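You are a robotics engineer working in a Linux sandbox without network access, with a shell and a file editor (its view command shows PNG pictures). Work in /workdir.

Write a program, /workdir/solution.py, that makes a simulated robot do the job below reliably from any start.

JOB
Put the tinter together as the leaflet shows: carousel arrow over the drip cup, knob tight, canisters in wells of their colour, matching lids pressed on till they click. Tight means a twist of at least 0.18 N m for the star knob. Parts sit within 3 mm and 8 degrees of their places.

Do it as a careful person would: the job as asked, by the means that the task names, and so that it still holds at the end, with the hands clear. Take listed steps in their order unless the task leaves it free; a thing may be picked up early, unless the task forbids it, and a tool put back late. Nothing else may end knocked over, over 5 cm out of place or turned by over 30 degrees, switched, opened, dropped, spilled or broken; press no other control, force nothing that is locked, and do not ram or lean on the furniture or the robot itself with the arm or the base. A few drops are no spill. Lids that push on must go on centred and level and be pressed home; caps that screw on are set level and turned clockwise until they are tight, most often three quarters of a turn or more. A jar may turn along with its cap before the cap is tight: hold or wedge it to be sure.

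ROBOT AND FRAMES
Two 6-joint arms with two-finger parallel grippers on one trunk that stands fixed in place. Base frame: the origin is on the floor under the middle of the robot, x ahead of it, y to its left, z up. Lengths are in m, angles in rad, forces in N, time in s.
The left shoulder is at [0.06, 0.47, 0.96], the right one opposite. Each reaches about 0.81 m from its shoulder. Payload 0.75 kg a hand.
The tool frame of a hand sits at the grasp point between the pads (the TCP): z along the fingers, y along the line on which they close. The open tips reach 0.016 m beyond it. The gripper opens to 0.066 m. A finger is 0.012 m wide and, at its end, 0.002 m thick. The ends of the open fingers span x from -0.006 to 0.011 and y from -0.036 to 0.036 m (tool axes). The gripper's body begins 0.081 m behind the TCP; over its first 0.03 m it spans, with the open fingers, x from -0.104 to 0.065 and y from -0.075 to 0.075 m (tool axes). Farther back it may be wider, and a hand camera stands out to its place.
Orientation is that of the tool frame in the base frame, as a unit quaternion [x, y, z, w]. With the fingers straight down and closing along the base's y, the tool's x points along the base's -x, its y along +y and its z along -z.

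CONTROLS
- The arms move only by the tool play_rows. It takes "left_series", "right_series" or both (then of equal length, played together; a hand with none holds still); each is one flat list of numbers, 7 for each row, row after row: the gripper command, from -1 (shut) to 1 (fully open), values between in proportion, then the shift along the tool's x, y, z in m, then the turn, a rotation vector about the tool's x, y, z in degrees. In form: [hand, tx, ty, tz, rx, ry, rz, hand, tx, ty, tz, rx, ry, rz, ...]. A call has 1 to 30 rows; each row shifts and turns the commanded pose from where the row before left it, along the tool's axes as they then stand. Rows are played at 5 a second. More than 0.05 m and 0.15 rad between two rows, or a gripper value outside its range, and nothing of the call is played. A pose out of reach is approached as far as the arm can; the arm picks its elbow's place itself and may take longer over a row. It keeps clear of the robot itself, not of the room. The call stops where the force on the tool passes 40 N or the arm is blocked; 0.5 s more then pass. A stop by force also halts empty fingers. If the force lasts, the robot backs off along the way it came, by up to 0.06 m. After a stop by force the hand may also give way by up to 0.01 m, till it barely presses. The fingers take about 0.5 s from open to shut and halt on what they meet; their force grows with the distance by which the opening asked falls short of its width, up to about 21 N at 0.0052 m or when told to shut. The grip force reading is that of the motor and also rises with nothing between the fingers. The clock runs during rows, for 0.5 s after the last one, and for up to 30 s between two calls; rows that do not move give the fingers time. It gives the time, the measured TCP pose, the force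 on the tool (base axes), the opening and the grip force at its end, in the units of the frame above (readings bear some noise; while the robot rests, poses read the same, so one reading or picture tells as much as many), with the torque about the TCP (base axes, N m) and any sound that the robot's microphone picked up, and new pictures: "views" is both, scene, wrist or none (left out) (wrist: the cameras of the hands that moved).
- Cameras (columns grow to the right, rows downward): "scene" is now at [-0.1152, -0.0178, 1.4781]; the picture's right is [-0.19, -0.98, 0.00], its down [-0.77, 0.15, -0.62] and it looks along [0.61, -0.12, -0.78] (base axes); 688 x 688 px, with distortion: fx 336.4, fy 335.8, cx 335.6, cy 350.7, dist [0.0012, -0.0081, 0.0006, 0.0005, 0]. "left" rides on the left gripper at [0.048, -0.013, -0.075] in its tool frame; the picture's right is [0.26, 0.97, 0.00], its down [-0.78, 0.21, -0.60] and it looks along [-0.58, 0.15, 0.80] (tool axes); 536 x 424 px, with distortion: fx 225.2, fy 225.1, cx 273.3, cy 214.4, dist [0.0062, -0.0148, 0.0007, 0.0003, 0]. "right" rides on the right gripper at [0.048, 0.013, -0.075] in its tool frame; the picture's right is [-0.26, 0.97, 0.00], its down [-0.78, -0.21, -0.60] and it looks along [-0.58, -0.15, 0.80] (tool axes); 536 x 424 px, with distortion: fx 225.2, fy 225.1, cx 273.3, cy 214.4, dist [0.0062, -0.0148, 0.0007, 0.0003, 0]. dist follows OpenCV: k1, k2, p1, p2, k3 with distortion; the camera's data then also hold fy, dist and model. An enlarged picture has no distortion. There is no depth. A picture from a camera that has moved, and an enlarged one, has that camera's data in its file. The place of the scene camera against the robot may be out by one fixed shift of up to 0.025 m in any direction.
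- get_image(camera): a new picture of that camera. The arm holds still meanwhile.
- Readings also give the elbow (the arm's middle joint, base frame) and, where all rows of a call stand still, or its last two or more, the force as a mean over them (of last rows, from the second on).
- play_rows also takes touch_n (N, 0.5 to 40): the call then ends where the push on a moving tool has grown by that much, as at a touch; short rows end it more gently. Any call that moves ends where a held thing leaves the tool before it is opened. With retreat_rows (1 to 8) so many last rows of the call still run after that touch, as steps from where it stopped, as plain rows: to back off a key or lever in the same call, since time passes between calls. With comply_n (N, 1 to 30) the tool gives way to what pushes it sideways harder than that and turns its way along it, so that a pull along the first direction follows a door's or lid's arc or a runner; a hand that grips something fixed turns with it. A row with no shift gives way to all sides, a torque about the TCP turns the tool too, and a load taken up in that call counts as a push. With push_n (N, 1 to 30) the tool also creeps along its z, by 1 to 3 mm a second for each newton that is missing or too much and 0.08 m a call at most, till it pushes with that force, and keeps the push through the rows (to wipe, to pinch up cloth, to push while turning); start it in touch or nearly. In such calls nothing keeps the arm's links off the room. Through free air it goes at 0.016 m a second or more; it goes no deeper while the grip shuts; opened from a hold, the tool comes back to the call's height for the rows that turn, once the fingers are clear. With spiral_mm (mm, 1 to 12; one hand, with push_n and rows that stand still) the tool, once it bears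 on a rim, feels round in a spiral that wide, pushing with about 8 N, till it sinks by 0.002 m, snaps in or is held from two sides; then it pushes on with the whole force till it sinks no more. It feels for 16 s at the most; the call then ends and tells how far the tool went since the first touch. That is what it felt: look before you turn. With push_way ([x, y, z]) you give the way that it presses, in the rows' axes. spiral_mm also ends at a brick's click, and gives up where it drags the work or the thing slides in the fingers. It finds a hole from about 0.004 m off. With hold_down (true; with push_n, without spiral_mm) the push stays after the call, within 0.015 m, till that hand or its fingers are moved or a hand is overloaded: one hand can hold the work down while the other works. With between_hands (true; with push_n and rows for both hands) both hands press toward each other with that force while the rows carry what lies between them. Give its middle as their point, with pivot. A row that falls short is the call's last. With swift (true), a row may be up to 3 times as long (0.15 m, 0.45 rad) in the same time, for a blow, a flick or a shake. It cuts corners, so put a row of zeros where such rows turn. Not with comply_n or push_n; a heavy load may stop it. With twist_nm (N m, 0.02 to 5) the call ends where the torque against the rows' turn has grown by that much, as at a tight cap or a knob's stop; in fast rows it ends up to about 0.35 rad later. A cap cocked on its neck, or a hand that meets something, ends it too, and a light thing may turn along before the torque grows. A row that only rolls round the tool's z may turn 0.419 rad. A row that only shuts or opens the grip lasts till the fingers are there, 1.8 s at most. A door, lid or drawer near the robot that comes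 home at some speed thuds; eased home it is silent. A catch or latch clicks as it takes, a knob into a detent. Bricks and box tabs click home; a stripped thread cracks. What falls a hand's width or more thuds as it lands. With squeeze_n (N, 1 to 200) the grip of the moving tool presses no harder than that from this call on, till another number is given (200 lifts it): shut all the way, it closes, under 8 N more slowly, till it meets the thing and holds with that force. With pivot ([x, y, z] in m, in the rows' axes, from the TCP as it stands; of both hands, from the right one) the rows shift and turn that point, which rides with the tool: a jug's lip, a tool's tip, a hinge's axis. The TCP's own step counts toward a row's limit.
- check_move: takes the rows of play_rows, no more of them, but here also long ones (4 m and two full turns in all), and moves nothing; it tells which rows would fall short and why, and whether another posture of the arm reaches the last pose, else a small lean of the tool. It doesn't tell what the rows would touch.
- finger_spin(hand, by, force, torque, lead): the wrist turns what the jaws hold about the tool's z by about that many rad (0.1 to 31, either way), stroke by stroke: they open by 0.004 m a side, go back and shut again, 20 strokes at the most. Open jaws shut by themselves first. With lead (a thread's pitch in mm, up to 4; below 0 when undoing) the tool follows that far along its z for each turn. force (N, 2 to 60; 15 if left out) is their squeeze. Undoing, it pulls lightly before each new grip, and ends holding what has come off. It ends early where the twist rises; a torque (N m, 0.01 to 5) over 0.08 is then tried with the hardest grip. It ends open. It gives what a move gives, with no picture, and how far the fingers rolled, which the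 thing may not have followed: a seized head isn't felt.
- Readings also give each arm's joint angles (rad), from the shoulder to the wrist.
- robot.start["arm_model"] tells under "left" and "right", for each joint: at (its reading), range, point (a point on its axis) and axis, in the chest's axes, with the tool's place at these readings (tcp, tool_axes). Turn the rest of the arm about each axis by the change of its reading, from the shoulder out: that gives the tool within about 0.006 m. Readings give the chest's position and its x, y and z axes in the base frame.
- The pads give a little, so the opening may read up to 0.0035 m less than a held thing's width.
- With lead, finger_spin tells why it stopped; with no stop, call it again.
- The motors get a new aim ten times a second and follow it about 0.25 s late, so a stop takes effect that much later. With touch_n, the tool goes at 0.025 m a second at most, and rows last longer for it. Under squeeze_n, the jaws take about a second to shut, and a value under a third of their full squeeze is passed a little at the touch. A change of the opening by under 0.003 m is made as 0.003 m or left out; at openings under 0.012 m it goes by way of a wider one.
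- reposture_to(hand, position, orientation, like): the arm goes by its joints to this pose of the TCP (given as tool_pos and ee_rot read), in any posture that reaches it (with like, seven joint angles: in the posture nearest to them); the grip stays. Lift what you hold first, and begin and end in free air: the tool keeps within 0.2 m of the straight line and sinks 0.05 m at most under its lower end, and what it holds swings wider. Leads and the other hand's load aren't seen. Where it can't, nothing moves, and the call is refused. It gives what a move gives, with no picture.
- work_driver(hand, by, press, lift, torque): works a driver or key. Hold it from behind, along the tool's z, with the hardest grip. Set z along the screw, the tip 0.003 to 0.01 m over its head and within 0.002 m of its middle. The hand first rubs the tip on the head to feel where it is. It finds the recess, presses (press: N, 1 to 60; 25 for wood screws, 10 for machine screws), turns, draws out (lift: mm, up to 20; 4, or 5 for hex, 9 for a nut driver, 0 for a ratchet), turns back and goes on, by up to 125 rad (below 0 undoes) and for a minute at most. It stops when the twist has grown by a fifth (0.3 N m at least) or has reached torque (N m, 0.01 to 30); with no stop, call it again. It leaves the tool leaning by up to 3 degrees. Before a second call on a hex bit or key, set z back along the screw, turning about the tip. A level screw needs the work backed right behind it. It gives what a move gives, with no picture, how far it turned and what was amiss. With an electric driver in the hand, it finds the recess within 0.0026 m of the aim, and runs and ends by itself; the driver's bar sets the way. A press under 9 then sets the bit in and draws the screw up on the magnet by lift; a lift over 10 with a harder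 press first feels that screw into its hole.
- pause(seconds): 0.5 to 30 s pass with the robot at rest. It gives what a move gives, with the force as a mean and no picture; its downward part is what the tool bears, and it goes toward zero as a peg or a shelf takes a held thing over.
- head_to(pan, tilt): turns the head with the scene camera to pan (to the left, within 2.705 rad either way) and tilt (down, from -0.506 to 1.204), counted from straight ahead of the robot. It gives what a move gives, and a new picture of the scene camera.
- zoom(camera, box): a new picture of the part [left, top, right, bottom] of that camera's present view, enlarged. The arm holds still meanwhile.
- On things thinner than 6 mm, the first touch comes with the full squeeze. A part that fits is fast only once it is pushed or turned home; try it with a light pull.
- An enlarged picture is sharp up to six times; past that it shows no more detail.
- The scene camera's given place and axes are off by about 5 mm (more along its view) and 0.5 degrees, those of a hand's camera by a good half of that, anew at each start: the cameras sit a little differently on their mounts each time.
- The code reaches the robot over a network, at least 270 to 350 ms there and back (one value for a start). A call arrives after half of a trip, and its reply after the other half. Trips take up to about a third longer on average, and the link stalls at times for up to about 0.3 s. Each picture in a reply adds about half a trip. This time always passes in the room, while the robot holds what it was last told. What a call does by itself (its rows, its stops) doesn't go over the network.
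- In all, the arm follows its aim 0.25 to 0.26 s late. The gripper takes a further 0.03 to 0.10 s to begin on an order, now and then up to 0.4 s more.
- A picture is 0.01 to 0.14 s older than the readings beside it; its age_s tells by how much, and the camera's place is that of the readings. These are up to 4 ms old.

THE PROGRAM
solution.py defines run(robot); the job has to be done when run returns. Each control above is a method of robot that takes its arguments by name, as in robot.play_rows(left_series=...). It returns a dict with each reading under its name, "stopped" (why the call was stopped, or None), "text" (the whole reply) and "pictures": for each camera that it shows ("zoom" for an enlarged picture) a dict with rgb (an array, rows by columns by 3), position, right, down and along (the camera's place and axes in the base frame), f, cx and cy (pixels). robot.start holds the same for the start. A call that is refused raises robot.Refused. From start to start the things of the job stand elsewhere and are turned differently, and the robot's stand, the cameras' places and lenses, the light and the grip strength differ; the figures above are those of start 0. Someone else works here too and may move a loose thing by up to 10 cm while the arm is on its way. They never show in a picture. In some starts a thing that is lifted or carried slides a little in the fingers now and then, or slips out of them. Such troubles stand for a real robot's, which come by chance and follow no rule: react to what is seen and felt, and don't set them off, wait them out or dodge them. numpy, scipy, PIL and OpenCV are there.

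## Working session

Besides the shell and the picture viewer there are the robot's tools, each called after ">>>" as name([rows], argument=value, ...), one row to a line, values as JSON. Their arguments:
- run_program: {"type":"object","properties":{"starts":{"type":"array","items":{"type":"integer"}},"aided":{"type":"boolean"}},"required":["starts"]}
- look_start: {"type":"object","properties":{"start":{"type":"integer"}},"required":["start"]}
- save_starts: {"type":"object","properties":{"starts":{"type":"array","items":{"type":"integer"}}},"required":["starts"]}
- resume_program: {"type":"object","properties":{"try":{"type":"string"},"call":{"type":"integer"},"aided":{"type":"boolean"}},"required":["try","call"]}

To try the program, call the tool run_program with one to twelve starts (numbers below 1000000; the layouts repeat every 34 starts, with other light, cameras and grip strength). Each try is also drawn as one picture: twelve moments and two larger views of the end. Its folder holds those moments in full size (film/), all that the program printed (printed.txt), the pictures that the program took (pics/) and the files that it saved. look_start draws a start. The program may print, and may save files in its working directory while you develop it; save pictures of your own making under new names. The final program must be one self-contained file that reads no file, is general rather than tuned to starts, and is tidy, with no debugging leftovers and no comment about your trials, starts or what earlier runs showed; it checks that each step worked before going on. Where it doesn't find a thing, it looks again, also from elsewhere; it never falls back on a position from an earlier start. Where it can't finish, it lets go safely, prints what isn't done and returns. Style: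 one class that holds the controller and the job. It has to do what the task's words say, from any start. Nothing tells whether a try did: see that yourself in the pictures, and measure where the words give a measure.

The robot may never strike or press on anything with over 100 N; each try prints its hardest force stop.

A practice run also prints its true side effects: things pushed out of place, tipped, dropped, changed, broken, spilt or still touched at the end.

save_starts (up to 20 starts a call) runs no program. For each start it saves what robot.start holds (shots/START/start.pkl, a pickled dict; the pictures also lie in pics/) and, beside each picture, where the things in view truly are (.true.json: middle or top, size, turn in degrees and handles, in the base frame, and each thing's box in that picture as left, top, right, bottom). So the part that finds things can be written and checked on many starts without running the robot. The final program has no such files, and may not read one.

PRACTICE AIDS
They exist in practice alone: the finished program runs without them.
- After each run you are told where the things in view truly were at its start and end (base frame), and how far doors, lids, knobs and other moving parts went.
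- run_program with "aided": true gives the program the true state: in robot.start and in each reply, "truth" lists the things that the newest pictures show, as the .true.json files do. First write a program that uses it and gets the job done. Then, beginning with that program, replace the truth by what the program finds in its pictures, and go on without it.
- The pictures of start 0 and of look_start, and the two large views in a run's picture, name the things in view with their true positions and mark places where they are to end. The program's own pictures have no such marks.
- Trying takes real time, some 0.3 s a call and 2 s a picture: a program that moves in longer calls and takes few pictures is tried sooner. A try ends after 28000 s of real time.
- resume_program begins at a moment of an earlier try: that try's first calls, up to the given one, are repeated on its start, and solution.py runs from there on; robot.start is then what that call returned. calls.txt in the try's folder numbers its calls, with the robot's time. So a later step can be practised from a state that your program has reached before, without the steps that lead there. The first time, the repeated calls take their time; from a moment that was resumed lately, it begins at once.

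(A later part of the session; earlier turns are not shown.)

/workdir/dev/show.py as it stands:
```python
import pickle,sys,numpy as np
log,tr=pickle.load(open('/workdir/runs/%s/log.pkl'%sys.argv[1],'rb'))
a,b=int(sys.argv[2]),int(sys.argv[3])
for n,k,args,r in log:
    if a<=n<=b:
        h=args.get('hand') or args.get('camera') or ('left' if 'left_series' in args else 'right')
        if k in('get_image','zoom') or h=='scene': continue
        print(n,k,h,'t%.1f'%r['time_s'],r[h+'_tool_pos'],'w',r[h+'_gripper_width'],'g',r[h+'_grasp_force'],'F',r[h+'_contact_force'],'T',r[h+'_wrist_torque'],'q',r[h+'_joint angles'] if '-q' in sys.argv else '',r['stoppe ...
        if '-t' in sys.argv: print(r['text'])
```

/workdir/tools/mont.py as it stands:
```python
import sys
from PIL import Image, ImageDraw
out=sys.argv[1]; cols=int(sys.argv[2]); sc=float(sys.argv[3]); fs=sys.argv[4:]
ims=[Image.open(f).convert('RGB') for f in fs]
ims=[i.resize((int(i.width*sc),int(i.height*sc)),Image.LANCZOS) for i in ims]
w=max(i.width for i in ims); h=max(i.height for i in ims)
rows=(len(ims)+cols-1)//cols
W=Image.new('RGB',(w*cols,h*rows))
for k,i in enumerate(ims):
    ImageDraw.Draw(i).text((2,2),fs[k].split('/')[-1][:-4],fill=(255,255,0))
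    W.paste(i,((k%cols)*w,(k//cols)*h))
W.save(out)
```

```bash
cd /workdir; python dev/show.py 023_start114 636 660 -q; sed -n '/^63[0-9] /,/^66[0-9] /p' runs/023_start114/trace.txt | cut -c1-220 | head -60; ls runs/023_start114 | grep -v look_ | head -60; ls runs/023_start114/film; sed -n 640,660p runs/023_start114/calls.txt
```

```text
637 play_rows right t1057.1 [0.49, -0.1757, 0.9134] w 0.0199 g 0.0 F [0.1, 0.7, 1.5] T [-0.03, 0.05, -0.01] q [0.747, 0.501, 0.0, 1.408, -0.45, 1.08, -1.745]  
638 play_rows right t1060.6 [0.4901, -0.1768, 0.9133] w 0.0199 g 0.0 F [0.3, 0.1, 2.9] T [-0.05, -0.02, 0.01] q [0.747, 0.496, 0.0, 1.422, -0.457, 1.065, -1.738]  
639 play_rows right t1064.2 [0.49, -0.1767, 0.9131] w 0.0199 g 0.1 F [0.0, -0.3, 4.5] T [-0.11, -0.03, -0.02] q [0.747, 0.496, 0.0, 1.422, -0.456, 1.066, -1.738]  
640 play_rows right t1067.7 [0.4902, -0.1762, 0.9121] w 0.0201 g 1.0 F [-1.7, 0.1, 5.0] T [-0.07, -0.04, -0.05] q [0.747, 0.497, 0.0, 1.422, -0.456, 1.061, -1.742]  [('heard', 'snap')]
641 play_rows right t1069.6 [0.4882, -0.1766, 0.9531] w 0.0199 g 0.1 F [1.3, 1.4, -0.3] T [0.02, 0.01, -0.04] q [0.745, 0.454, 0.0, 1.347, -0.417, 1.175, -1.813]  
642 reposture_to right t1072.2 [0.4879, -0.1771, 0.9915] w 0.0199 g 0.0 F [0.4, -0.4, -1.9] T [0.03, -0.08, -0.03] q [0.744, 0.428, 0.0, 1.258, -0.398, 1.279, -1.871]  
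643 reposture_to right t1076.2 [0.3394, -0.0577, 0.8498] w 0.0199 g 0.0 F [0.5, -0.6, 1.2] T [-0.01, -0.04, 0.05] q [0.817, 0.436, 0.0, 1.827, 0.805, 0.579, 1.859]  
644 reposture_to right t1077.4 [0.3401, -0.0568, 0.8116] w 0.0199 g 0.0 F [1.0, 0.2, 1.3] T [-0.05, 0.04, 0.05] q [0.819, 0.524, 0.0, 1.838, 0.925, 0.511, 1.721]  
645 play_rows right t1078.7 [0.34, -0.0574, 0.81] w 0.0643 g 0.0 F [-0.3, 0.3, 1.6] T [0.05, -0.03, -0.05] q [0.819, 0.525, 0.0, 1.841, 0.932, 0.506, 1.71]  
647 play_rows right t1080.9 [0.3413, -0.0566, 0.7883] w 0.0643 g 0.0 F [-2.4, -1.7, 1.3] T [-0.05, 0.07, 0.02] q [0.819, 0.578, 0.0, 1.841, 1.018, 0.471, 1.614]  
649 play_rows right t1083.3 [0.3431, -0.0577, 0.766] w 0.0643 g 0.1 F [-1.0, -1.7, 1.7] T [0.0, 0.03, -0.01] q [0.819, 0.634, 0.0, 1.84, 1.108, 0.435, 1.517]  
650 play_rows right t1085.2 [0.3431, -0.0571, 0.7658] w 0.0469 g 25.4 F [-1.3, -2.0, 1.6] T [-0.01, -0.06, -0.03] q [0.817, 0.635, 0.0, 1.834, 1.105, 0.44, 1.518]  
652 play_rows right t1087.8 [0.3413, -0.0574, 0.811] w 0.0469 g 25.0 F [0.6, 0.9, -2.3] T [-0.04, 0.04, -0.01] q [0.815, 0.525, 0.0, 1.84, 0.937, 0.51, 1.705]  
654 reposture_to right t1090.2 [0.3388, -0.059, 0.8906] w 0.0469 g 25.0 F [-0.7, 0.0, -2.4] T [0.0, 0.0, -0.01] q [0.808, 0.354, 0.0, 1.805, 0.735, 0.663, 1.95]  
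655 reposture_to right t1092.7 [0.5848, -0.2729, 1.0555] w 0.0469 g 25.8 F [-7.8, -0.5, -3.5] T [-0.01, 0.01, -0.05] q [0.145, 0.775, 0.0, 0.517, 0.654, 1.759, 1.74]  
656 reposture_to right t1094.2 [0.5883, -0.269, 0.9769] w 0.0469 g 24.8 F [8.4, 0.6, 0.0] T [-0.02, 0.05, 0.0] q [0.148, 0.745, 0.0, 0.838, 0.649, 1.538, 1.602]  
658 play_rows right t1097.2 [0.5874, -0.2685, 0.9656] w 0.0469 g 25.3 F [7.8, 1.6, 0.2] T [0.02, 0.07, 0.03] q [0.15, 0.735, 0.0, 0.895, 0.649, 1.489, 1.578]  
660 play_rows right t1100.8 [0.588, -0.2681, 0.9518] w 0.0469 g 24.6 F [1.8, 0.1, 0.4] T [-0.03, 0.06, -0.02] q [0.152, 0.742, 0.0, 0.927, 0.648, 1.457, 1.557]  
631 t1047     look [0.1 -0.1 0.1 0.1 -0.6 0.3] [('blue canister', 32, 0.0), ('yellow canister', 78, 0.04), ('stirrer', 20, 0.0)]
631 t1047   left [-0.1 -0.0 3.0 2.7 -1.6 -0.0] 47 0.98
631 t1047   travel 0 0
634 t1052     look [-0.2 -0.1 0.2 0.0 -0.9 -0.3] [('blue canister', 36, 0.03), ('yellow canister', 76, 0.01)]
636 t1054     look [-0.2 -0.2 -0.3 -0.0 0.3 -0.3] [('blue canister', 30, 0.0), ('yellow canister', 86, 0.01), ('stirrer', 21, 0.0)]
638 t1061   pressed 25  [1.2 0.1 5.5 4.4 -10.9 -0.4]
639 t1064   pressed 34  [1.1 0.2 5.3 4.7 -8.9 -0.7]
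640 t1068   pressed 44 snap [1.3 0.7 4.2 3.6 -8.1 3.6]
641 t1070 == checkpoint 14
641 t1070 blue lid right lean/heading [30.0 80.0] 140.00 cost 1.65 2.14 final
641 t1070   travel 0.04 0.04
646 t1079     look [-0.5 0.7 -0.7 -2.3 2.6 2.7] 
648 t1081     look [-0.1 0.0 -0.4 -0.8 -0.2 0.1] 
650 t1085   width 46.9 miss [-0.9 0.5 -0.4 -0.7 2.2 2.5] 76 0.78
651 t1085     look [0.0 0.0 0.0 0.0 0.0 0.0] held 76 0.79 [0.1 1.5 0.5 -0.9 0.1 -0.0] 
653 t1088     look [0.0 0.0 0.0 0.0 0.0 0.0] held 77 0.82 [-0.0 0.0 -0.1 -0.6 0.2 -0.0] 
653 t1088   travel 0.08 0.08
657 t1094     look [2.0 -0.8 -0.2 7.5 3.0 -0.7] held 62 0.02 [-0.0 0.0 0.3 -2.0 -0.2 0.0] [('yellow canister', 20, 0.05)]
659 t1097     look [-0.0 0.1 0.2 -0.8 0.2 0.1] held 59 0.05 [0.0 -0.1 0.1 -1.8 -0.3 0.0] [('yellow canister', 22, 0.05)]
659 t1097   above 44.00 [1.7 -3.0 52.2 4.8 -2.0 -3.3]
661 t1101     look [-0.1 -0.1 0.1 -0.8 -0.3 -0.1] held 53 0.02 [0.0 0.1 -0.1 -1.1 -0.2 0.0] [('yellow canister', 28, 0.04)]
calls.txt
film
film.png
log.pkl
pics
printed.txt
scout_1002.jpg
scout_1005.jpg
scout_1008.jpg
scout_1013.jpg
scout_1017.jpg
scout_1020.jpg
scout_1024.jpg
scout_1028.jpg
scout_1031.jpg
scout_1034.jpg
scout_1037.jpg
scout_1046.jpg
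scout_1049.jpg
scout_1052.jpg
scout_1055.jpg
scout_1059.jpg
scout_1063.jpg
scout_1066.jpg
scout_1069.jpg
scout_1074.jpg
scout_1078.jpg
scout_1081.jpg
scout_1085.jpg
scout_1089.jpg
scout_1092.jpg
scout_1095.jpg
scout_1098.jpg
scout_1107.jpg
scout_1110.jpg
scout_1113.jpg
scout_1116.jpg
scout_1120.jpg
scout_1124.jpg
scout_1127.jpg
scout_1130.jpg
scout_1135.jpg
scout_1139.jpg
scout_1142.jpg
scout_1146.jpg
scout_1150.jpg
scout_1153.jpg
scout_1156.jpg
scout_1159.jpg
scout_1168.jpg
scout_1171.jpg
scout_1174.jpg
scout_1177.jpg
scout_1181.jpg
scout_1185.jpg
scout_1188.jpg
scout_1191.jpg
scout_1196.jpg
scout_1200.jpg
scout_1203.jpg
00_0s.png
01_59s.png
02_148s.png
03_229s.png
04_451s.png
05_688s.png
06_946s.png
07_1166s.png
08_1604s.png
09_1984s.png
10_2577s.png
11_2788s.png
640 1069.6 s play_rows
641 1072.2 s reposture_to
642 1076.2 s reposture_to
643 1077.4 s reposture_to
644 1078.7 s play_rows
645 1079.0 s get_image
646 1080.9 s play_rows
647 1081.3 s get_image
648 1083.3 s play_rows
649 1085.2 s play_rows
650 1085.6 s get_image
651 1087.8 s play_rows
652 1088.2 s get_image
653 1090.2 s reposture_to
654 1092.7 s reposture_to
655 1094.2 s reposture_to
656 1094.6 s get_image
657 1097.2 s play_rows
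658 1097.5 s get_image
659 1100.8 s play_rows
660 1101.4 s get_image
```

```bash
cd /workdir; grep -n "blue canister\|yellow canister\|checkpoint\|lid" runs/023_start114/trace.txt | cut -c1-200 | sed -n 1,200p | awk -F: '$1>0' | sed -n '20,90p'; ls runs/023_start114/look_6[0-6]*; python tools/mont.py /tmp/m.jpg 3 0.5 runs/023_start114/look_{621,631,636,646,653,657}.jpg
```

```text
210:343 t622     look [-0.1 -0.3 0.4 -0.4 0.1 -0.2] held 98 0.66 [-0.1 0.1 -0.0 1.7 2.8 0.1] [('green lid', 27, 0.41)]
212:345 t625     look [0.1 0.2 -0.0 -0.2 -0.1 0.1] held 98 0.65 [-0.1 0.0 0.0 0.6 1.4 -0.0] [('green lid', 30, 0.43), ('blue lid', 21, 0.29)]
214:347 t627     look [-0.1 -0.1 -0.1 -0.3 0.1 -0.2] held 97 0.68 [0.3 -0.2 -0.1 -3.4 -3.6 -0.2] [('green lid', 27, 0.26)]
220:355 t638     look [-0.1 0.2 -0.0 0.1 0.7 -0.4] [('red lid', 25, 0.32)]
222:355 t638 == checkpoint 5
231:370 t660     look [0.2 -0.4 -0.1 0.6 2.2 -0.2] held 124 0.81 [-0.1 0.0 0.2 -0.0 -0.4 -0.0] [('red lid', 35, 0.31), ('knob', 23, 0.43)]
232:372 t662     look [0.1 0.1 0.2 -0.2 0.2 -0.3] held 122 0.82 [0.0 -0.0 0.1 -0.1 -0.2 -0.0] [('red lid', 25, 0.32), ('knob', 25, 0.44)]
238:380 t673     look [0.1 0.2 -0.1 -0.2 0.0 0.5] [('red lid', 35, 0.4)]
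240:380 t673 == checkpoint 6
241:380 t673 blue canister right lean/heading [30.0 140.0] 140.00 cost 0.97 1.32 final
253:398 t700   PECK blue canister 10.60 0 [1.5 -1.3 4.8 2.7 0.7 2.6]
256:404 t708     look [0.2 0.0 -0.2 0.2 0.2 -0.0] [('red lid', 29, 0.45)]
258:404 t708 == checkpoint 7
259:404 t708 yellow canister right lean/heading [30.0 190.0] 190.00 cost 1.08 1.20 final
261:409 t716     look [-0.5 -0.1 -0.6 -0.2 0.6 -0.2] [('green lid', 27, 0.33)]
265:416 t725     look [-0.1 0.0 0.1 -0.0 -0.1 -0.1] held 126 0.82 [0.0 0.0 0.1 0.0 -0.0 1.0] [('green lid', 28, 0.32)]
267:420 t731     look [-0.1 -0.2 0.4 -1.3 -1.2 0.1] held 125 0.90 [-0.0 -0.1 0.1 -1.0 0.8 1.3] [('red lid', 42, 0.4), ('knob', 25, 0.2)]
268:422 t733     look [0.2 0.2 0.0 -0.2 0.5 -0.3] held 127 0.87 [0.0 -0.0 0.0 0.0 0.0 -0.6] [('red lid', 42, 0.38), ('knob', 27, 0.33)]
270:424 t737     look [-0.1 0.0 -0.0 -0.1 0.4 -0.2] held 127 0.91 [0.0 0.0 0.0 0.2 -0.4 1.6] [('red lid', 38, 0.45), ('knob', 29, 0.34)]
271:424 t737   PECK yellow canister 10.60 0 [-0.6 0.2 4.1 5.8 1.1 5.1]
272:426 t739     look [-0.1 -0.1 0.1 -0.1 0.2 -0.0] held 125 0.90 [-0.2 -0.2 -0.0 -3.6 2.8 -0.6] [('red lid', 39, 0.44)]
274:430 t744     look [-0.1 0.1 0.1 -0.3 0.1 0.1] [('red lid', 45, 0.44)]
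276:430 t744 == checkpoint 8
294:454 t779 == checkpoint 9
297:458 t788     look [-0.2 0.1 -0.0 -0.6 0.6 -0.2] [('yellow lid', 41, 0.2)]
298:460 t790     look [0.2 -0.3 -0.1 0.9 0.4 -0.2] [('yellow lid', 48, 0.23)]
300:463 t794     look [-0.3 -0.2 0.1 -0.4 0.1 0.3] held 7 0.71 [-0.2 0.4 -0.0 2.8 1.3 0.0] [('green lid', 28, 0.39), ('yellow lid', 58, 0.22)]
301:465 t796     look [-0.2 -0.0 0.2 0.2 -0.1 -0.6] held 7 0.71 [0.0 -0.2 -0.1 -1.4 -0.5 0.0] [('yellow lid', 49, 0.16)]
303:469 t802     look [-0.7 0.3 -0.2 -0.7 1.5 -0.1] held 7 0.14 [-0.1 0.0 -0.0 0.2 0.6 0.0] [('red lid', 36, 0.44)]
304:471 t805     look [0.1 0.1 0.0 -0.2 0.1 -0.3] held 5 0.60 [-0.5 0.1 0.0 0.8 2.8 -0.0] [('red lid', 37, 0.43)]
308:475 t812     look [0.2 -0.1 -0.2 -0.0 0.2 -0.4] held 4 0.25 [-0.0 0.0 0.0 0.1 0.3 0.0] [('red lid', 27, 0.37), ('knob', 23, 0.22)]
312:479 t818 == checkpoint 10
330:504 t856 == checkpoint 11
333:508 t862     look [-0.1 0.2 0.3 0.1 -0.7 0.0] [('blue canister', 28, 0.29)]
337:515 t871     look [-0.1 -0.2 -0.1 -0.5 0.2 0.3] held 5 1.00 [0.2 0.4 0.0 2.0 -1.4 -0.0] [('blue canister', 37, 0.35), ('rack', 72, 0.43)]
346:529 t892     look [0.2 -0.0 -0.1 0.2 -0.5 0.5] [('red lid', 33, 0.36)]
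348:529 t892 == checkpoint 12
349:529 t892 green lid right lean/heading [30.0 120.0] 30.00 cost 1.77 2.55 final
352:536 t902     look [0.0 -0.1 -0.1 -0.2 -0.1 0.2] [('red lid', 50, 0.42)]
354:539 t906     look [-0.1 0.1 -0.0 -0.0 -0.0 -0.0] held 76 0.63 [0.0 0.7 0.3 -0.9 -0.0 -0.0] [('red lid', 74, 0.23)]
361:549 t921   PECK green lid 44.00 0 [1.0 -0.6 39.5 1.7 -3.4 1.8]
362:551 t924     look [-0.6 -0.0 0.2 -0.1 -0.9 0.2] held 55 0.85 [0.1 -0.0 0.2 0.7 0.0 0.0] [('red lid', 36, 0.31), ('stirrer', 28, 0.25)]
364:553 t927     look [-0.0 -0.1 0.1 0.4 -0.0 -0.3] held 57 0.82 [0.0 0.0 -0.1 -0.4 0.3 -0.0] [('red lid', 33, 0.24), ('stirrer', 27, 0.11)]
365:553 t927   PECK green lid 6.80 0 [0.9 1.6 6.9 13.6 -1.3 -0.1]
366:555 t929     look [0.6 0.1 -0.3 0.0 0.8 -0.5] held 54 0.81 [-0.0 -0.1 0.1 0.8 -0.1 0.0] [('red lid', 36, 0.33), ('stirrer', 27, 0.19)]
368:557 t932     look [-0.3 -0.7 0.1 0.5 0.3 -0.3] held 56 0.84 [0.1 0.0 -0.0 -0.2 0.2 -0.0] [('red lid', 33, 0.18), ('stirrer', 26, 0.12)]
369:557 t932   PECK green lid 6.80 1 [0.5 0.4 3.1 9.7 -6.9 2.4]
370:559 t935     look [-0.1 -0.2 -0.0 0.8 -0.2 -0.2] held 55 0.80 [-0.0 -0.0 -0.0 -0.3 0.2 -0.0] [('red lid', 33, 0.21), ('stirrer', 25, 0.12)]
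372:561 t938     look [-0.1 -0.2 0.1 0.6 -0.2 -0.5] held 55 0.85 [0.0 0.0 0.0 0.3 0.1 0.0] [('green canister', 22, 0.41), ('red lid', 33, 0.21), ('stirrer', 25, 0.12)]
378:570 t950     look [-0.0 0.0 -0.0 0.2 -0.0 0.2] [('red lid', 36, 0.36)]
381:574 t962 == checkpoint 13
382:574 t962 red lid right lean/heading [30.0 80.0] 200.00 cost 1.74 1.85 final
392:591 t990     look [-0.5 -0.4 0.4 1.6 1.3 -0.9] held 71 0.79 [0.1 -0.1 0.3 -0.4 -1.2 0.0] [('blue canister', 32, 0.06), ('yellow canister', 75, 0.0)]
393:593 t992     look [0.1 -0.1 0.0 0.5 0.4 0.1] held 70 0.76 [0.0 0.0 0.0 -0.1 -0.4 0.0] [('blue canister', 31, 0.0), ('yellow canister', 81, 0.02)]
395:595 t996     look [0.2 -0.2 0.1 0.2 0.6 -0.1] held 62 0.74 [-0.0 -0.0 0.1 -0.7 -1.8 0.0] [('blue canister', 25, 0.0), ('yellow canister', 85, 0.01), ('stirrer', 21, 0.0)]
396:595 t996   PECK red lid 44.00 0 [-0.3 0.0 37.7 1.2 -3.5 2.5]
397:597 t999     look [0.1 0.2 0.0 -0.3 1.0 -0.3] held 51 0.84 [-0.1 0.0 0.2 -0.3 -0.6 0.0] [('yellow canister', 98, 0.01), ('stirrer', 21, 0.0), ('knob', 24, 0.21)]
399:599 t1002     look [0.2 0.2 -0.1 -0.9 1.0 -0.2] held 50 0.80 [0.0 -0.0 0.1 0.0 0.2 -0.0] [('yellow canister', 101, 0.02), ('stirrer', 20, 0.0), ('knob', 24, 0.29)]
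400:599 t1002   PECK red lid 6.80 0 [1.5 0.6 7.1 -0.2 -11.7 0.6]
401:601 t1004     look [0.2 0.3 0.1 -0.0 0.4 -0.1] held 54 0.81 [-0.0 0.0 0.1 -0.2 -0.4 0.0] [('yellow canister', 97, 0.01), ('stirrer', 21, 0.0), ('knob', 24, 0.21)]
403:603 t1008     look [0.1 -0.2 -0.1 -0.7 1.1 -0.7] held 52 0.77 [0.0 0.0 -0.0 -0.1 -0.1 -0.0] [('yellow canister', 101, 0.02), ('stirrer', 20, 0.0), ('knob', 25, 0.32)]
404:603 t1008   PECK red lid 6.80 1 [1.2 0.6 7.1 0.2 -15.9 -1.6]
405:605 t1010     look [0.2 0.2 -0.0 -0.0 0.4 0.5] held 52 0.81 [-0.0 0.0 0.1 -0.0 0.1 -0.0] [('yellow canister', 96, 0.01), ('stirrer', 22, 0.0), ('knob', 26, 0.27)]
407:607 t1013     look [-0.2 -0.2 0.2 -0.3 0.5 -0.4] held 53 0.77 [0.0 -0.0 -0.1 -0.1 -0.1 -0.0] [('yellow canister', 101, 0.03), ('stirrer', 21, 0.05), ('knob', 25, 0.32)]
408:607 t1013   PECK red lid 6.80 2 [1.1 1.0 7.1 -1.7 -14.0 2.6]
409:609 t1016     look [0.3 0.2 -0.2 0.1 0.6 0.2] held 58 0.74 [0.0 -0.0 -0.0 0.3 0.9 -0.0] [('yellow canister', 97, 0.01), ('stirrer', 26, 0.0), ('knob', 22, 0.23)]
411:611 t1019     look [0.0 -0.3 0.1 0.2 0.3 0.2] held 55 0.80 [-0.0 0.0 0.0 0.3 0.8 0.0] [('yellow canister', 105, 0.02), ('stirrer', 21, 0.0), ('knob', 25, 0.24)]
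412:611 t1019   PECK red lid 6.80 3 [2.1 -0.3 6.7 8.0 -13.8 6.5]
413:613 t1022     look [0.2 0.3 0.0 0.2 -0.2 0.4] held 55 0.75 [-0.0 0.0 0.0 0.2 0.4 -0.0] [('yellow canister', 98, 0.0), ('stirrer', 23, 0.0), ('knob', 25, 0.24)]
415:615 t1025     look [0.1 -0.3 0.0 -0.1 0.5 -0.8] held 51 0.76 [0.0 0.0 -0.0 -0.0 0.0 -0.0] [('red canister', 20, 0.25), ('yellow canister', 106, 0.03), ('stirrer', 20, 0.0), ('knob', 26, 0.27)]
416:615 t1025   PECK red lid 6.80 4 [1.4 1.1 6.7 7.7 -18.3 -1.0]
runs/023_start114/look_601.jpg
runs/023_start114/look_603.jpg
runs/023_start114/look_605.jpg
runs/023_start114/look_607.jpg
runs/023_start114/look_609.jpg
runs/023_start114/look_61.jpg
runs/023_start114/look_611.jpg
runs/023_start114/look_613.jpg
runs/023_start114/look_615.jpg
runs/023_start114/look_617.jpg
runs/023_start114/look_619.jpg
runs/023_start114/look_621.jpg
runs/023_start114/look_623.jpg
runs/023_start114/look_625.jpg
runs/023_start114/look_627.jpg
runs/023_start114/look_631.jpg
runs/023_start114/look_634.jpg
runs/023_start114/look_636.jpg
runs/023_start114/look_64.jpg
runs/023_start114/look_646.jpg
runs/023_start114/look_648.jpg
runs/023_start114/look_651.jpg
runs/023_start114/look_653.jpg
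runs/023_start114/look_657.jpg
runs/023_start114/look_659.jpg
runs/023_start114/look_66.jpg
runs/023_start114/look_661.jpg
runs/023_start114/look_663.jpg
runs/023_start114/look_665.jpg
runs/023_start114/look_667.jpg
```

```bash
cd /workdir; python dev/show.py 023_start114 528 594 -q | cut -c1-230; sed -n '348,394p' runs/023_start114/trace.txt | cut -c1-200;  python tools/mont.py /tmp/m.jpg 3 0.5 runs/023_start114/look_{557,567,570,581,586,591}.jpg; ls runs/023_start114/look_5[3-9]*
```

```text
528 play_rows right t892.1 [0.5012, -0.2643, 0.9756] w 0.0266 g 0.1 F [-0.6, 1.0, -2.5] T [-0.01, -0.07, 0.01] q [0.243, 0.237, 0.0, 1.667, 0.614, 0.953, 1.995]  
530 reposture_to right t895.3 [0.4986, -0.2637, 1.0157] w 0.0266 g 0.0 F [-0.1, 0.1, -1.5] T [0.02, -0.04, 0.01] q [0.241, 0.199, 0.0, 1.587, 0.583, 1.061, 2.054]  
531 reposture_to right t897.0 [0.5442, -0.4196, 0.8508] w 0.0266 g 0.0 F [-4.3, 0.2, 0.7] T [-0.09, -0.02, -0.03] q [-0.141, 0.618, 0.0, 1.508, 0.7, 1.155, 1.176]  
532 reposture_to right t898.2 [0.5456, -0.42, 0.8113] w 0.0266 g 0.0 F [-0.1, -0.3, 0.3] T [-0.01, 0.04, -0.02] q [-0.14, 0.693, 0.0, 1.522, 0.73, 1.08, 1.112]  
533 play_rows right t899.5 [0.545, -0.4192, 0.8094] w 0.0646 g 0.1 F [-1.4, -0.2, 1.4] T [-0.01, -0.04, -0.01] q [-0.14, 0.696, 0.0, 1.522, 0.733, 1.08, 1.112]  
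535 play_rows right t901.8 [0.5462, -0.4191, 0.7869] w 0.0646 g 0.1 F [-3.4, 0.5, 0.7] T [-0.04, 0.03, 0.01] q [-0.136, 0.744, 0.0, 1.518, 0.745, 1.042, 1.087]  
537 play_rows right t904.3 [0.5471, -0.4196, 0.765] w 0.0646 g 0.0 F [-5.3, -0.1, 1.4] T [0.0, 0.03, 0.01] q [-0.136, 0.792, 0.0, 1.51, 0.757, 1.009, 1.058]  
538 play_rows right t906.1 [0.5486, -0.4194, 0.7652] w 0.0459 g 25.0 F [-1.6, 0.8, 3.0] T [0.02, 0.09, 0.02] q [-0.136, 0.794, 0.0, 1.51, 0.763, 1.004, 1.051]  
540 play_rows right t908.6 [0.5471, -0.418, 0.8097] w 0.0459 g 25.5 F [-0.4, 1.2, -2.9] T [-0.02, -0.04, -0.03] q [-0.136, 0.7, 0.0, 1.517, 0.735, 1.077, 1.103]  
542 reposture_to right t911.4 [0.5444, -0.4179, 0.9409] w 0.0459 g 25.5 F [-0.5, 0.5, -2.3] T [0.04, -0.06, 0.01] q [-0.143, 0.492, 0.0, 1.405, 0.668, 1.346, 1.288]  
543 reposture_to right t913.4 [0.5784, -0.1807, 1.0559] w 0.0459 g 24.9 F [-6.7, -3.2, -2.6] T [0.02, 0.02, 0.02] q [0.335, 0.705, 0.0, 0.635, 0.543, 1.499, 2.166]  
544 reposture_to right t914.8 [0.5843, -0.1813, 0.9763] w 0.0459 g 25.3 F [7.1, 2.5, -0.4] T [-0.04, 0.01, 0.01] q [0.332, 0.677, 0.0, 0.953, 0.572, 1.237, 2.039]  
546 play_rows right t917.4 [0.5838, -0.1824, 0.9629] w 0.0459 g 24.9 F [-0.6, -0.2, 0.4] T [0.0, -0.03, 0.0] q [0.332, 0.672, 0.0, 1.007, 0.581, 1.19, 2.007]  
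548 play_rows right t920.6 [0.5855, -0.1818, 0.9513] w 0.0459 g 24.7 F [0.6, -0.3, 2.7] T [-0.02, 0.08, -0.01] q [0.332, 0.688, 0.0, 1.019, 0.585, 1.166, 1.998]  
550 play_rows right t923.6 [0.5868, -0.1811, 0.9256] w 0.0459 g 25.0 F [0.9, 0.3, 1.1] T [-0.06, 0.03, 0.0] q [0.333, 0.71, 0.0, 1.065, 0.602, 1.107, 1.958]  
552 play_rows right t926.8 [0.5872, -0.1793, 0.9186] w 0.0459 g 24.9 F [-0.9, 0.0, 5.7] T [0.01, 0.17, 0.06] q [0.333, 0.717, 0.0, 1.079, 0.618, 1.086, 1.95]  
554 play_rows right t929.2 [0.5859, -0.1814, 0.9229] w 0.0459 g 25.0 F [-0.4, 0.3, -3.0] T [0.01, -0.04, 0.02] q [0.333, 0.712, 0.0, 1.068, 0.602, 1.107, 1.969]  
556 play_rows right t932.4 [0.5865, -0.1801, 0.9143] w 0.0459 g 25.3 F [1.7, 0.2, 3.1] T [-0.05, 0.06, 0.09] q [0.333, 0.717, 0.0, 1.093, 0.618, 1.072, 1.936]  
558 play_rows right t935.1 [0.5867, -0.18, 0.9142] w 0.0459 g 24.7 F [0.8, 0.0, 6.4] T [0.0, 0.11, 0.02] q [0.333, 0.719, 0.0, 1.089, 0.616, 1.075, 1.939]  
560 play_rows right t937.7 [0.5868, -0.1799, 0.9141] w 0.0459 g 24.8 F [1.5, 0.9, 8.6] T [0.05, 0.14, 0.07] q [0.333, 0.719, 0.0, 1.089, 0.616, 1.073, 1.943]  
562 play_rows right t940.0 [0.5866, -0.1797, 0.9145] w 0.0459 g 25.4 F [0.6, -0.3, -1.0] T [-0.03, -0.03, -0.03] q [0.333, 0.719, 0.0, 1.091, 0.62, 1.075, 1.939]  
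563 play_rows right t941.4 [0.5867, -0.1802, 0.9144] w 0.0639 g 0.1 F [2.1, 0.3, -0.6] T [0.03, 0.04, -0.05] q [0.333, 0.717, 0.0, 1.091, 0.618, 1.075, 1.939]  
564 play_rows right t943.2 [0.5837, -0.1814, 0.9591] w 0.0639 g 0.1 F [0.2, -0.2, -2.3] T [0.04, -0.09, 0.02] q [0.332, 0.679, 0.0, 1.011, 0.586, 1.183, 2.007]  
566 reposture_to right t945.9 [0.5859, -0.1797, 0.9759] w 0.0639 g 0.1 F [-6.9, -2.9, -1.5] T [0.05, -0.04, 0.01] q [0.332, 0.693, 0.0, 0.925, 0.574, 1.255, 2.049]  
567 play_rows right t947.7 [0.5858, -0.1792, 0.9761] w 0.0207 g 0.0 F [-3.9, -2.1, -1.0] T [-0.01, -0.05, -0.03] q [0.333, 0.695, 0.0, 0.923, 0.572, 1.253, 2.051]  
569 play_rows right t950.1 [0.5866, -0.178, 0.9531] w 0.0207 g 0.1 F [-1.3, -0.5, 1.2] T [0.0, 0.0, -0.05] q [0.335, 0.703, 0.0, 0.986, 0.588, 1.187, 2.011]  
571 play_rows right t952.7 [0.5878, -0.1783, 0.9321] w 0.0207 g 0.0 F [1.4, 0.0, 1.3] T [-0.03, 0.04, 0.06] q [0.335, 0.719, 0.0, 1.026, 0.595, 1.138, 1.988]  
572 play_rows right t956.2 [0.5878, -0.1786, 0.931] w 0.0207 g 0.1 F [-1.7, -0.7, 3.3] T [-0.02, -0.09, -0.01] q [0.335, 0.714, 0.0, 1.042, 0.6, 1.121, 1.977]  
573 play_rows right t959.7 [0.5876, -0.1786, 0.9296] w 0.0207 g 0.0 F [-2.5, -1.5, 1.4] T [0.0, -0.04, -0.01] q [0.335, 0.714, 0.0, 1.044, 0.599, 1.121, 1.976]  [('heard', 'snap')]
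574 play_rows right t961.6 [0.5848, -0.1796, 0.9703] w 0.0207 g 0.0 F [0.1, -1.0, -0.9] T [0.01, 0.01, -0.01] q [0.335, 0.688, 0.0, 0.953, 0.572, 1.232, 2.046]  
575 reposture_to right t964.3 [0.583, -0.1801, 1.0108] w 0.0207 g 0.0 F [0.0, 0.1, -2.4] T [0.03, 0.0, 0.01] q [0.333, 0.686, 0.0, 0.824, 0.557, 1.353, 2.103]  
576 reposture_to right t968.4 [0.4594, -0.4064, 0.8454] w 0.0207 g 0.1 F [2.9, 0.1, -1.5] T [0.04, -0.03, -0.05] q [-0.038, 0.22, 0.0, 2.215, -2.124, -0.48, -1.611]  
577 reposture_to right t969.8 [0.4593, -0.41, 0.8049] w 0.0207 g 0.0 F [0.8, -0.3, 1.9] T [0.04, 0.01, 0.01] q [-0.038, 0.335, 0.0, 2.229, -1.909, -0.41, -1.859]  
578 play_rows right t971.0 [0.4591, -0.4097, 0.8041] w 0.0643 g 0.0 F [1.1, -0.3, 0.5] T [-0.02, 0.04, 0.04] q [-0.038, 0.337, 0.0, 2.229, -1.897, -0.412, -1.868]  
580 play_rows right t973.2 [0.4604, -0.4116, 0.7801] w 0.0643 g 0.0 F [-3.3, 0.0, 1.8] T [0.04, -0.04, 0.03] q [-0.037, 0.412, 0.0, 2.224, -1.759, -0.384, -2.021]  
582 play_rows right t975.7 [0.4602, -0.4129, 0.7586] w 0.0643 g 0.1 F [-2.3, 0.2, 1.4] T [0.06, 0.03, 0.05] q [-0.037, 0.478, 0.0, 2.218, -1.604, -0.368, -2.185]  
583 play_rows right t977.4 [0.461, -0.4128, 0.7588] w 0.0464 g 25.2 F [-0.7, 0.1, 1.1] T [-0.04, 0.0, -0.03] q [-0.037, 0.478, 0.0, 2.218, -1.595, -0.368, -2.192]  
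585 play_rows right t980.2 [0.4614, -0.4107, 0.8048] w 0.0462 g 25.1 F [0.0, 0.0, -2.1] T [0.01, -0.02, 0.01] q [-0.038, 0.337, 0.0, 2.224, -1.906, -0.407, -1.857]  
587 reposture_to right t983.0 [0.4617, -0.4077, 0.8456] w 0.0462 g 24.9 F [0.1, 0.8, -2.3] T [-0.03, -0.04, 0.0] q [-0.042, 0.223, 0.0, 2.211, -2.108, -0.478, -1.63]  
589 play_rows right t988.4 [0.4878, -0.173, 1.0386] w 0.0462 g 25.0 F [-4.1, -3.8, -2.0] T [-0.01, -0.01, -0.04] q [0.749, 0.431, 0.0, 1.098, -0.38, 1.426, -1.946]  
590 reposture_to right t989.7 [0.4881, -0.1738, 0.9608] w 0.0462 g 25.0 F [0.3, 0.6, 1.6] T [0.04, 0.06, 0.02] q [0.75, 0.459, 0.0, 1.312, -0.415, 1.211, -1.82]  
592 play_rows right t992.3 [0.4888, -0.1733, 0.948] w 0.0462 g 24.8 F [-0.2, 1.1, 1.8] T [-0.09, 0.03, 0.04] q [0.75, 0.473, 0.0, 1.333, -0.422, 1.18, -1.805]  
594 play_rows right t995.7 [0.4874, -0.1739, 0.9321] w 0.0462 g 24.7 F [-0.6, 0.0, 0.4] T [0.01, 0.02, 0.02] q [0.75, 0.487, 0.0, 1.365, -0.426, 1.145, -1.78]  
529 t892 == checkpoint 12
529 t892 green lid right lean/heading [30.0 120.0] 30.00 cost 1.77 2.55 final
529 t892   travel 0.04 0.04
534 t900     look [-0.1 -0.1 0.0 0.3 0.2 -0.1] 
536 t902     look [0.0 -0.1 -0.1 -0.2 -0.1 0.2] [('red lid', 50, 0.42)]
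538 t906   width 45.9 miss [1.4 -0.6 0.4 0.1 -8.7 0.3] 74 0.66
539 t906     look [-0.1 0.1 -0.0 -0.0 -0.0 -0.0] held 76 0.63 [0.0 0.7 0.3 -0.9 -0.0 -0.0] [('red lid', 74, 0.23)]
541 t909     look [0.1 0.1 0.2 0.7 0.0 -0.1] held 78 0.71 [0.1 -0.0 0.1 2.6 0.1 0.0] 
541 t909   travel 0.13 0.08
545 t915     look [-0.0 0.1 -0.1 1.6 -0.4 -1.2] held 78 0.72 [-0.1 -0.2 0.5 -0.4 0.3 -0.0] [('stirrer', 20, 0.4), ('stirrer', 20, 0.3)]
547 t917     look [0.2 -0.3 -0.0 0.4 0.0 -0.2] held 73 0.74 [0.0 -0.0 0.1 -0.9 0.3 -0.0] [('stirrer', 20, 0.25), ('stirrer', 20, 0.4)]
547 t917   above 44.00 [-0.6 -1.1 51.3 2.3 -5.5 5.2]
549 t921     look [0.0 -0.1 0.0 0.2 0.3 -0.1] held 61 0.84 [0.0 0.1 -0.1 -0.2 0.1 -0.0] [('stirrer', 21, 0.24)]
549 t921   PECK green lid 44.00 0 [1.0 -0.6 39.5 1.7 -3.4 1.8]
551 t924     look [-0.6 -0.0 0.2 -0.1 -0.9 0.2] held 55 0.85 [0.1 -0.0 0.2 0.7 0.0 0.0] [('red lid', 36, 0.31), ('stirrer', 28, 0.25)]
551 t924   above 6.80 [1.2 0.1 14.0 3.1 -4.3 5.6]
553 t927     look [-0.0 -0.1 0.1 0.4 -0.0 -0.3] held 57 0.82 [0.0 0.0 -0.1 -0.4 0.3 -0.0] [('red lid', 33, 0.24), ('stirrer', 27, 0.11)]
553 t927   PECK green lid 6.80 0 [0.9 1.6 6.9 13.6 -1.3 -0.1]
555 t929     look [0.6 0.1 -0.3 0.0 0.8 -0.5] held 54 0.81 [-0.0 -0.1 0.1 0.8 -0.1 0.0] [('red lid', 36, 0.33), ('stirrer', 27, 0.19)]
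555 t929   above 6.80 [0.4 -0.9 11.7 2.1 5.1 -5.9]
557 t932     look [-0.3 -0.7 0.1 0.5 0.3 -0.3] held 56 0.84 [0.1 0.0 -0.0 -0.2 0.2 -0.0] [('red lid', 33, 0.18), ('stirrer', 26, 0.12)]
557 t932   PECK green lid 6.80 1 [0.5 0.4 3.1 9.7 -6.9 2.4]
559 t935     look [-0.1 -0.2 -0.0 0.8 -0.2 -0.2] held 55 0.80 [-0.0 -0.0 -0.0 -0.3 0.2 -0.0] [('red lid', 33, 0.21), ('stirrer', 25, 0.12)]
559 t935   seen [0.4 0.4 2.9 10.3 -4.1 2.7]
561 t938     look [-0.1 -0.2 0.1 0.6 -0.2 -0.5] held 55 0.85 [0.0 0.0 0.0 0.3 0.1 0.0] [('green canister', 22, 0.41), ('red lid', 33, 0.21), ('stirrer', 25, 0.12)]
561 t938   seen [0.4 0.3 2.9 10.3 -3.8 0.7]
565 t943     look [-0.0 0.0 0.0 -0.2 0.0 0.0] [('stirrer', 21, 0.43), ('stirrer', 20, 0.15)]
565 t943   left [0.1 0.7 1.8 -1.8 1.6 -0.0] 45 0.51
565 t943   travel 0 0
568 t948     look [0.3 -0.3 0.1 0.3 -0.1 -0.5] 
570 t950     look [-0.0 0.0 -0.0 0.2 -0.0 0.2] [('red lid', 36, 0.36)]
572 t956   pressed 25  [1.4 -0.5 5.7 3.8 -8.9 -3.2]
573 t960   pressed 34 snap [1.2 -0.5 4.3 1.6 -8.0 0.3]
574 t962 == checkpoint 13
574 t962 red lid right lean/heading [30.0 80.0] 200.00 cost 1.74 1.85 final
574 t962   travel 0.04 0.04
579 t971     look [-1.3 0.4 -0.5 1.1 3.0 2.6] 
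581 t973     look [0.2 -0.1 -0.1 -0.3 -0.1 0.1] 
583 t977   width 46.4 miss [2.1 0.3 0.5 -1.5 -8.0 -1.6] 75 0.80
584 t977     look [-0.1 -0.0 -0.0 -0.1 -0.1 0.2] held 75 0.75 [1.0 1.1 0.3 0.5 -0.6 0.0] 
586 t980     look [-0.0 0.4 0.0 -0.3 -1.1 0.1] held 74 0.80 [0.0 0.0 -0.0 1.4 -0.7 0.0] 
586 t980   travel 0.04 0.08
   REFUSED reposture_to {'hand': 'right', 'position': [0.488, -0.17, 1.049], 'like': [0.752, 0.423, 0.0, 1.076, -0.381, 1.43, -1.948], 'orientation': [0.954, -0.208, 0.215, 0.02]}
588 t983 refused [-0.4 2.2 22.1 -21.1 -4.8 -16.3] [7.5 4.3 11.0 -3.8 14.3 -19.4]
591 t990     look [-0.5 -0.4 0.4 1.6 1.3 -0.9] held 71 0.79 [0.1 -0.1 0.3 -0.4 -1.2 0.0] [('blue canister', 32, 0.06), ('yellow canister', 75, 0.0)]
593 t992     look [0.1 -0.1 0.0 0.5 0.4 0.1] held 70 0.76 [0.0 0.0 0.0 -0.1 -0.4 0.0] [('blue canister', 31, 0.0), ('yellow canister', 81, 0.02)]
593 t992   above 44.00 [1.0 0.5 54.0 0.7 -8.7 6.2]
runs/023_start114/look_534.jpg
runs/023_start114/look_536.jpg
runs/023_start114/look_539.jpg
runs/023_start114/look_54.jpg
runs/023_start114/look_541.jpg
runs/023_start114/look_545.jpg
runs/023_start114/look_547.jpg
runs/023_start114/look_549.jpg
runs/023_start114/look_551.jpg
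runs/023_start114/look_553.jpg
runs/023_start114/look_555.jpg
runs/023_start114/look_557.jpg
runs/023_start114/look_559.jpg
runs/023_start114/look_561.jpg
runs/023_start114/look_565.jpg
runs/023_start114/look_568.jpg
runs/023_start114/look_570.jpg
runs/023_start114/look_579.jpg
runs/023_start114/look_581.jpg
runs/023_start114/look_584.jpg
runs/023_start114/look_586.jpg
runs/023_start114/look_59.jpg
runs/023_start114/look_591.jpg
runs/023_start114/look_593.jpg
runs/023_start114/look_595.jpg
runs/023_start114/look_597.jpg
runs/023_start114/look_599.jpgTraceback (most recent call last):
  File "/workdir/tools/mont.py", line 4, in <module>
    ims=[Image.open(f).convert('RGB') for f in fs]
         ~~~~~~~~~~^^^
    fp = builtins.open(filename, "rb")
FileNotFoundError: [Errno 2] No such file or directory: 'runs/023_start114/look_567.jpg'
```

```bash
cd /workdir; python tools/mont.py /tmp/m.jpg 2 0.75 runs/023_start114/look_{570,579,586,591}.jpg; cat tools/lib.py
```

```text
import glob, json, pickle, os, time
from PIL import Image
_src=''.join(open(_f).read() for _f in sorted(glob.glob('/workdir/src/[a-y]_*.py')))
import linecache; linecache.cache['all.py']=(len(_src),None,_src.splitlines(True),'all.py')
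exec(compile(_src,'all.py','exec'), globals())
np.set_printoptions(precision=4,suppress=True,linewidth=200)
def load(path):
    p=json.load(open(path+'.json'))
    p={k:(np.array(v) if isinstance(v,list) else v) for k,v in p.items()}
    p['rgb']=np.array(Image.open(path+'.png').convert('RGB'))
    return p
def overlay(view,camera,bodies,sc=2,reach=2):
    im=cv2.resize(np.clip(view.rgb,0,255).astype(np.uint8),None,fx=sc,fy=sc,interpolation=cv2.INTER_CUBIC)
    cs,_=cv2.findContours(cv2.resize(view.blind,None,fx=sc,fy=sc,interpolation=cv2.INTER_NEAREST),cv2.RETR_LIST,cv2.CHAIN_APPROX_SIMPLE)
    cv2.drawContours(im,cs,-1,(90,90,160),1)
    e=visible_edges(view,camera,bodies,range(len(bodies)))
    if len(e.owner):
        g,l=match_edges(view,e,reach)
        for p,gg,ll in zip(e.pixels,g,l):
            c=(0,255,0) if (abs(gg)<1 and ll>0.25) else ((255,0,255) if ll<=0.25 else (0,255,255))
            cv2.circle(im,tuple((((p+0.5)*sc-0.5)*16).astype(int)),14,c,-1,cv2.LINE_AA,4)
    return im
def save(ims,path,cols=2):
    h=max(i.shape[0] for i in ims); w=max(i.shape[1] for i in ims)
    W=np.zeros((h*((len(ims)+cols-1)//cols),w*cols,3),np.uint8)
    for k,i in enumerate(ims): W[k//cols*h:k//cols*h+i.shape[0],k%cols*w:k%cols*w+i.shape[1]]=i
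    Image.fromarray(W).save(path)
def truth_bodies(things):
    out=[]
    for t in things:
        n=t['name']; c=np.array(t['centre']); yaw=t['yaw']*DEG; z=t['foot_top_z'][0]
        name={'drip cup':'cup','tinter carousel':'carousel','brass spacer':'spacer','tint stirrer':'stirrer','pump plunger':'plunger','star knob':'knob'}.get(n) or n.replace(' tint','').replace(' canister lid',' lid')
        if name.endswith('canister'): c=c-0.0115*np.array([np.cos(yaw),np.sin(yaw),0])
        if name=='carousel': yaw+=np.pi/2
        out.append(body(name,upright([c[0],c[1],z],yaw)))
    return out
```

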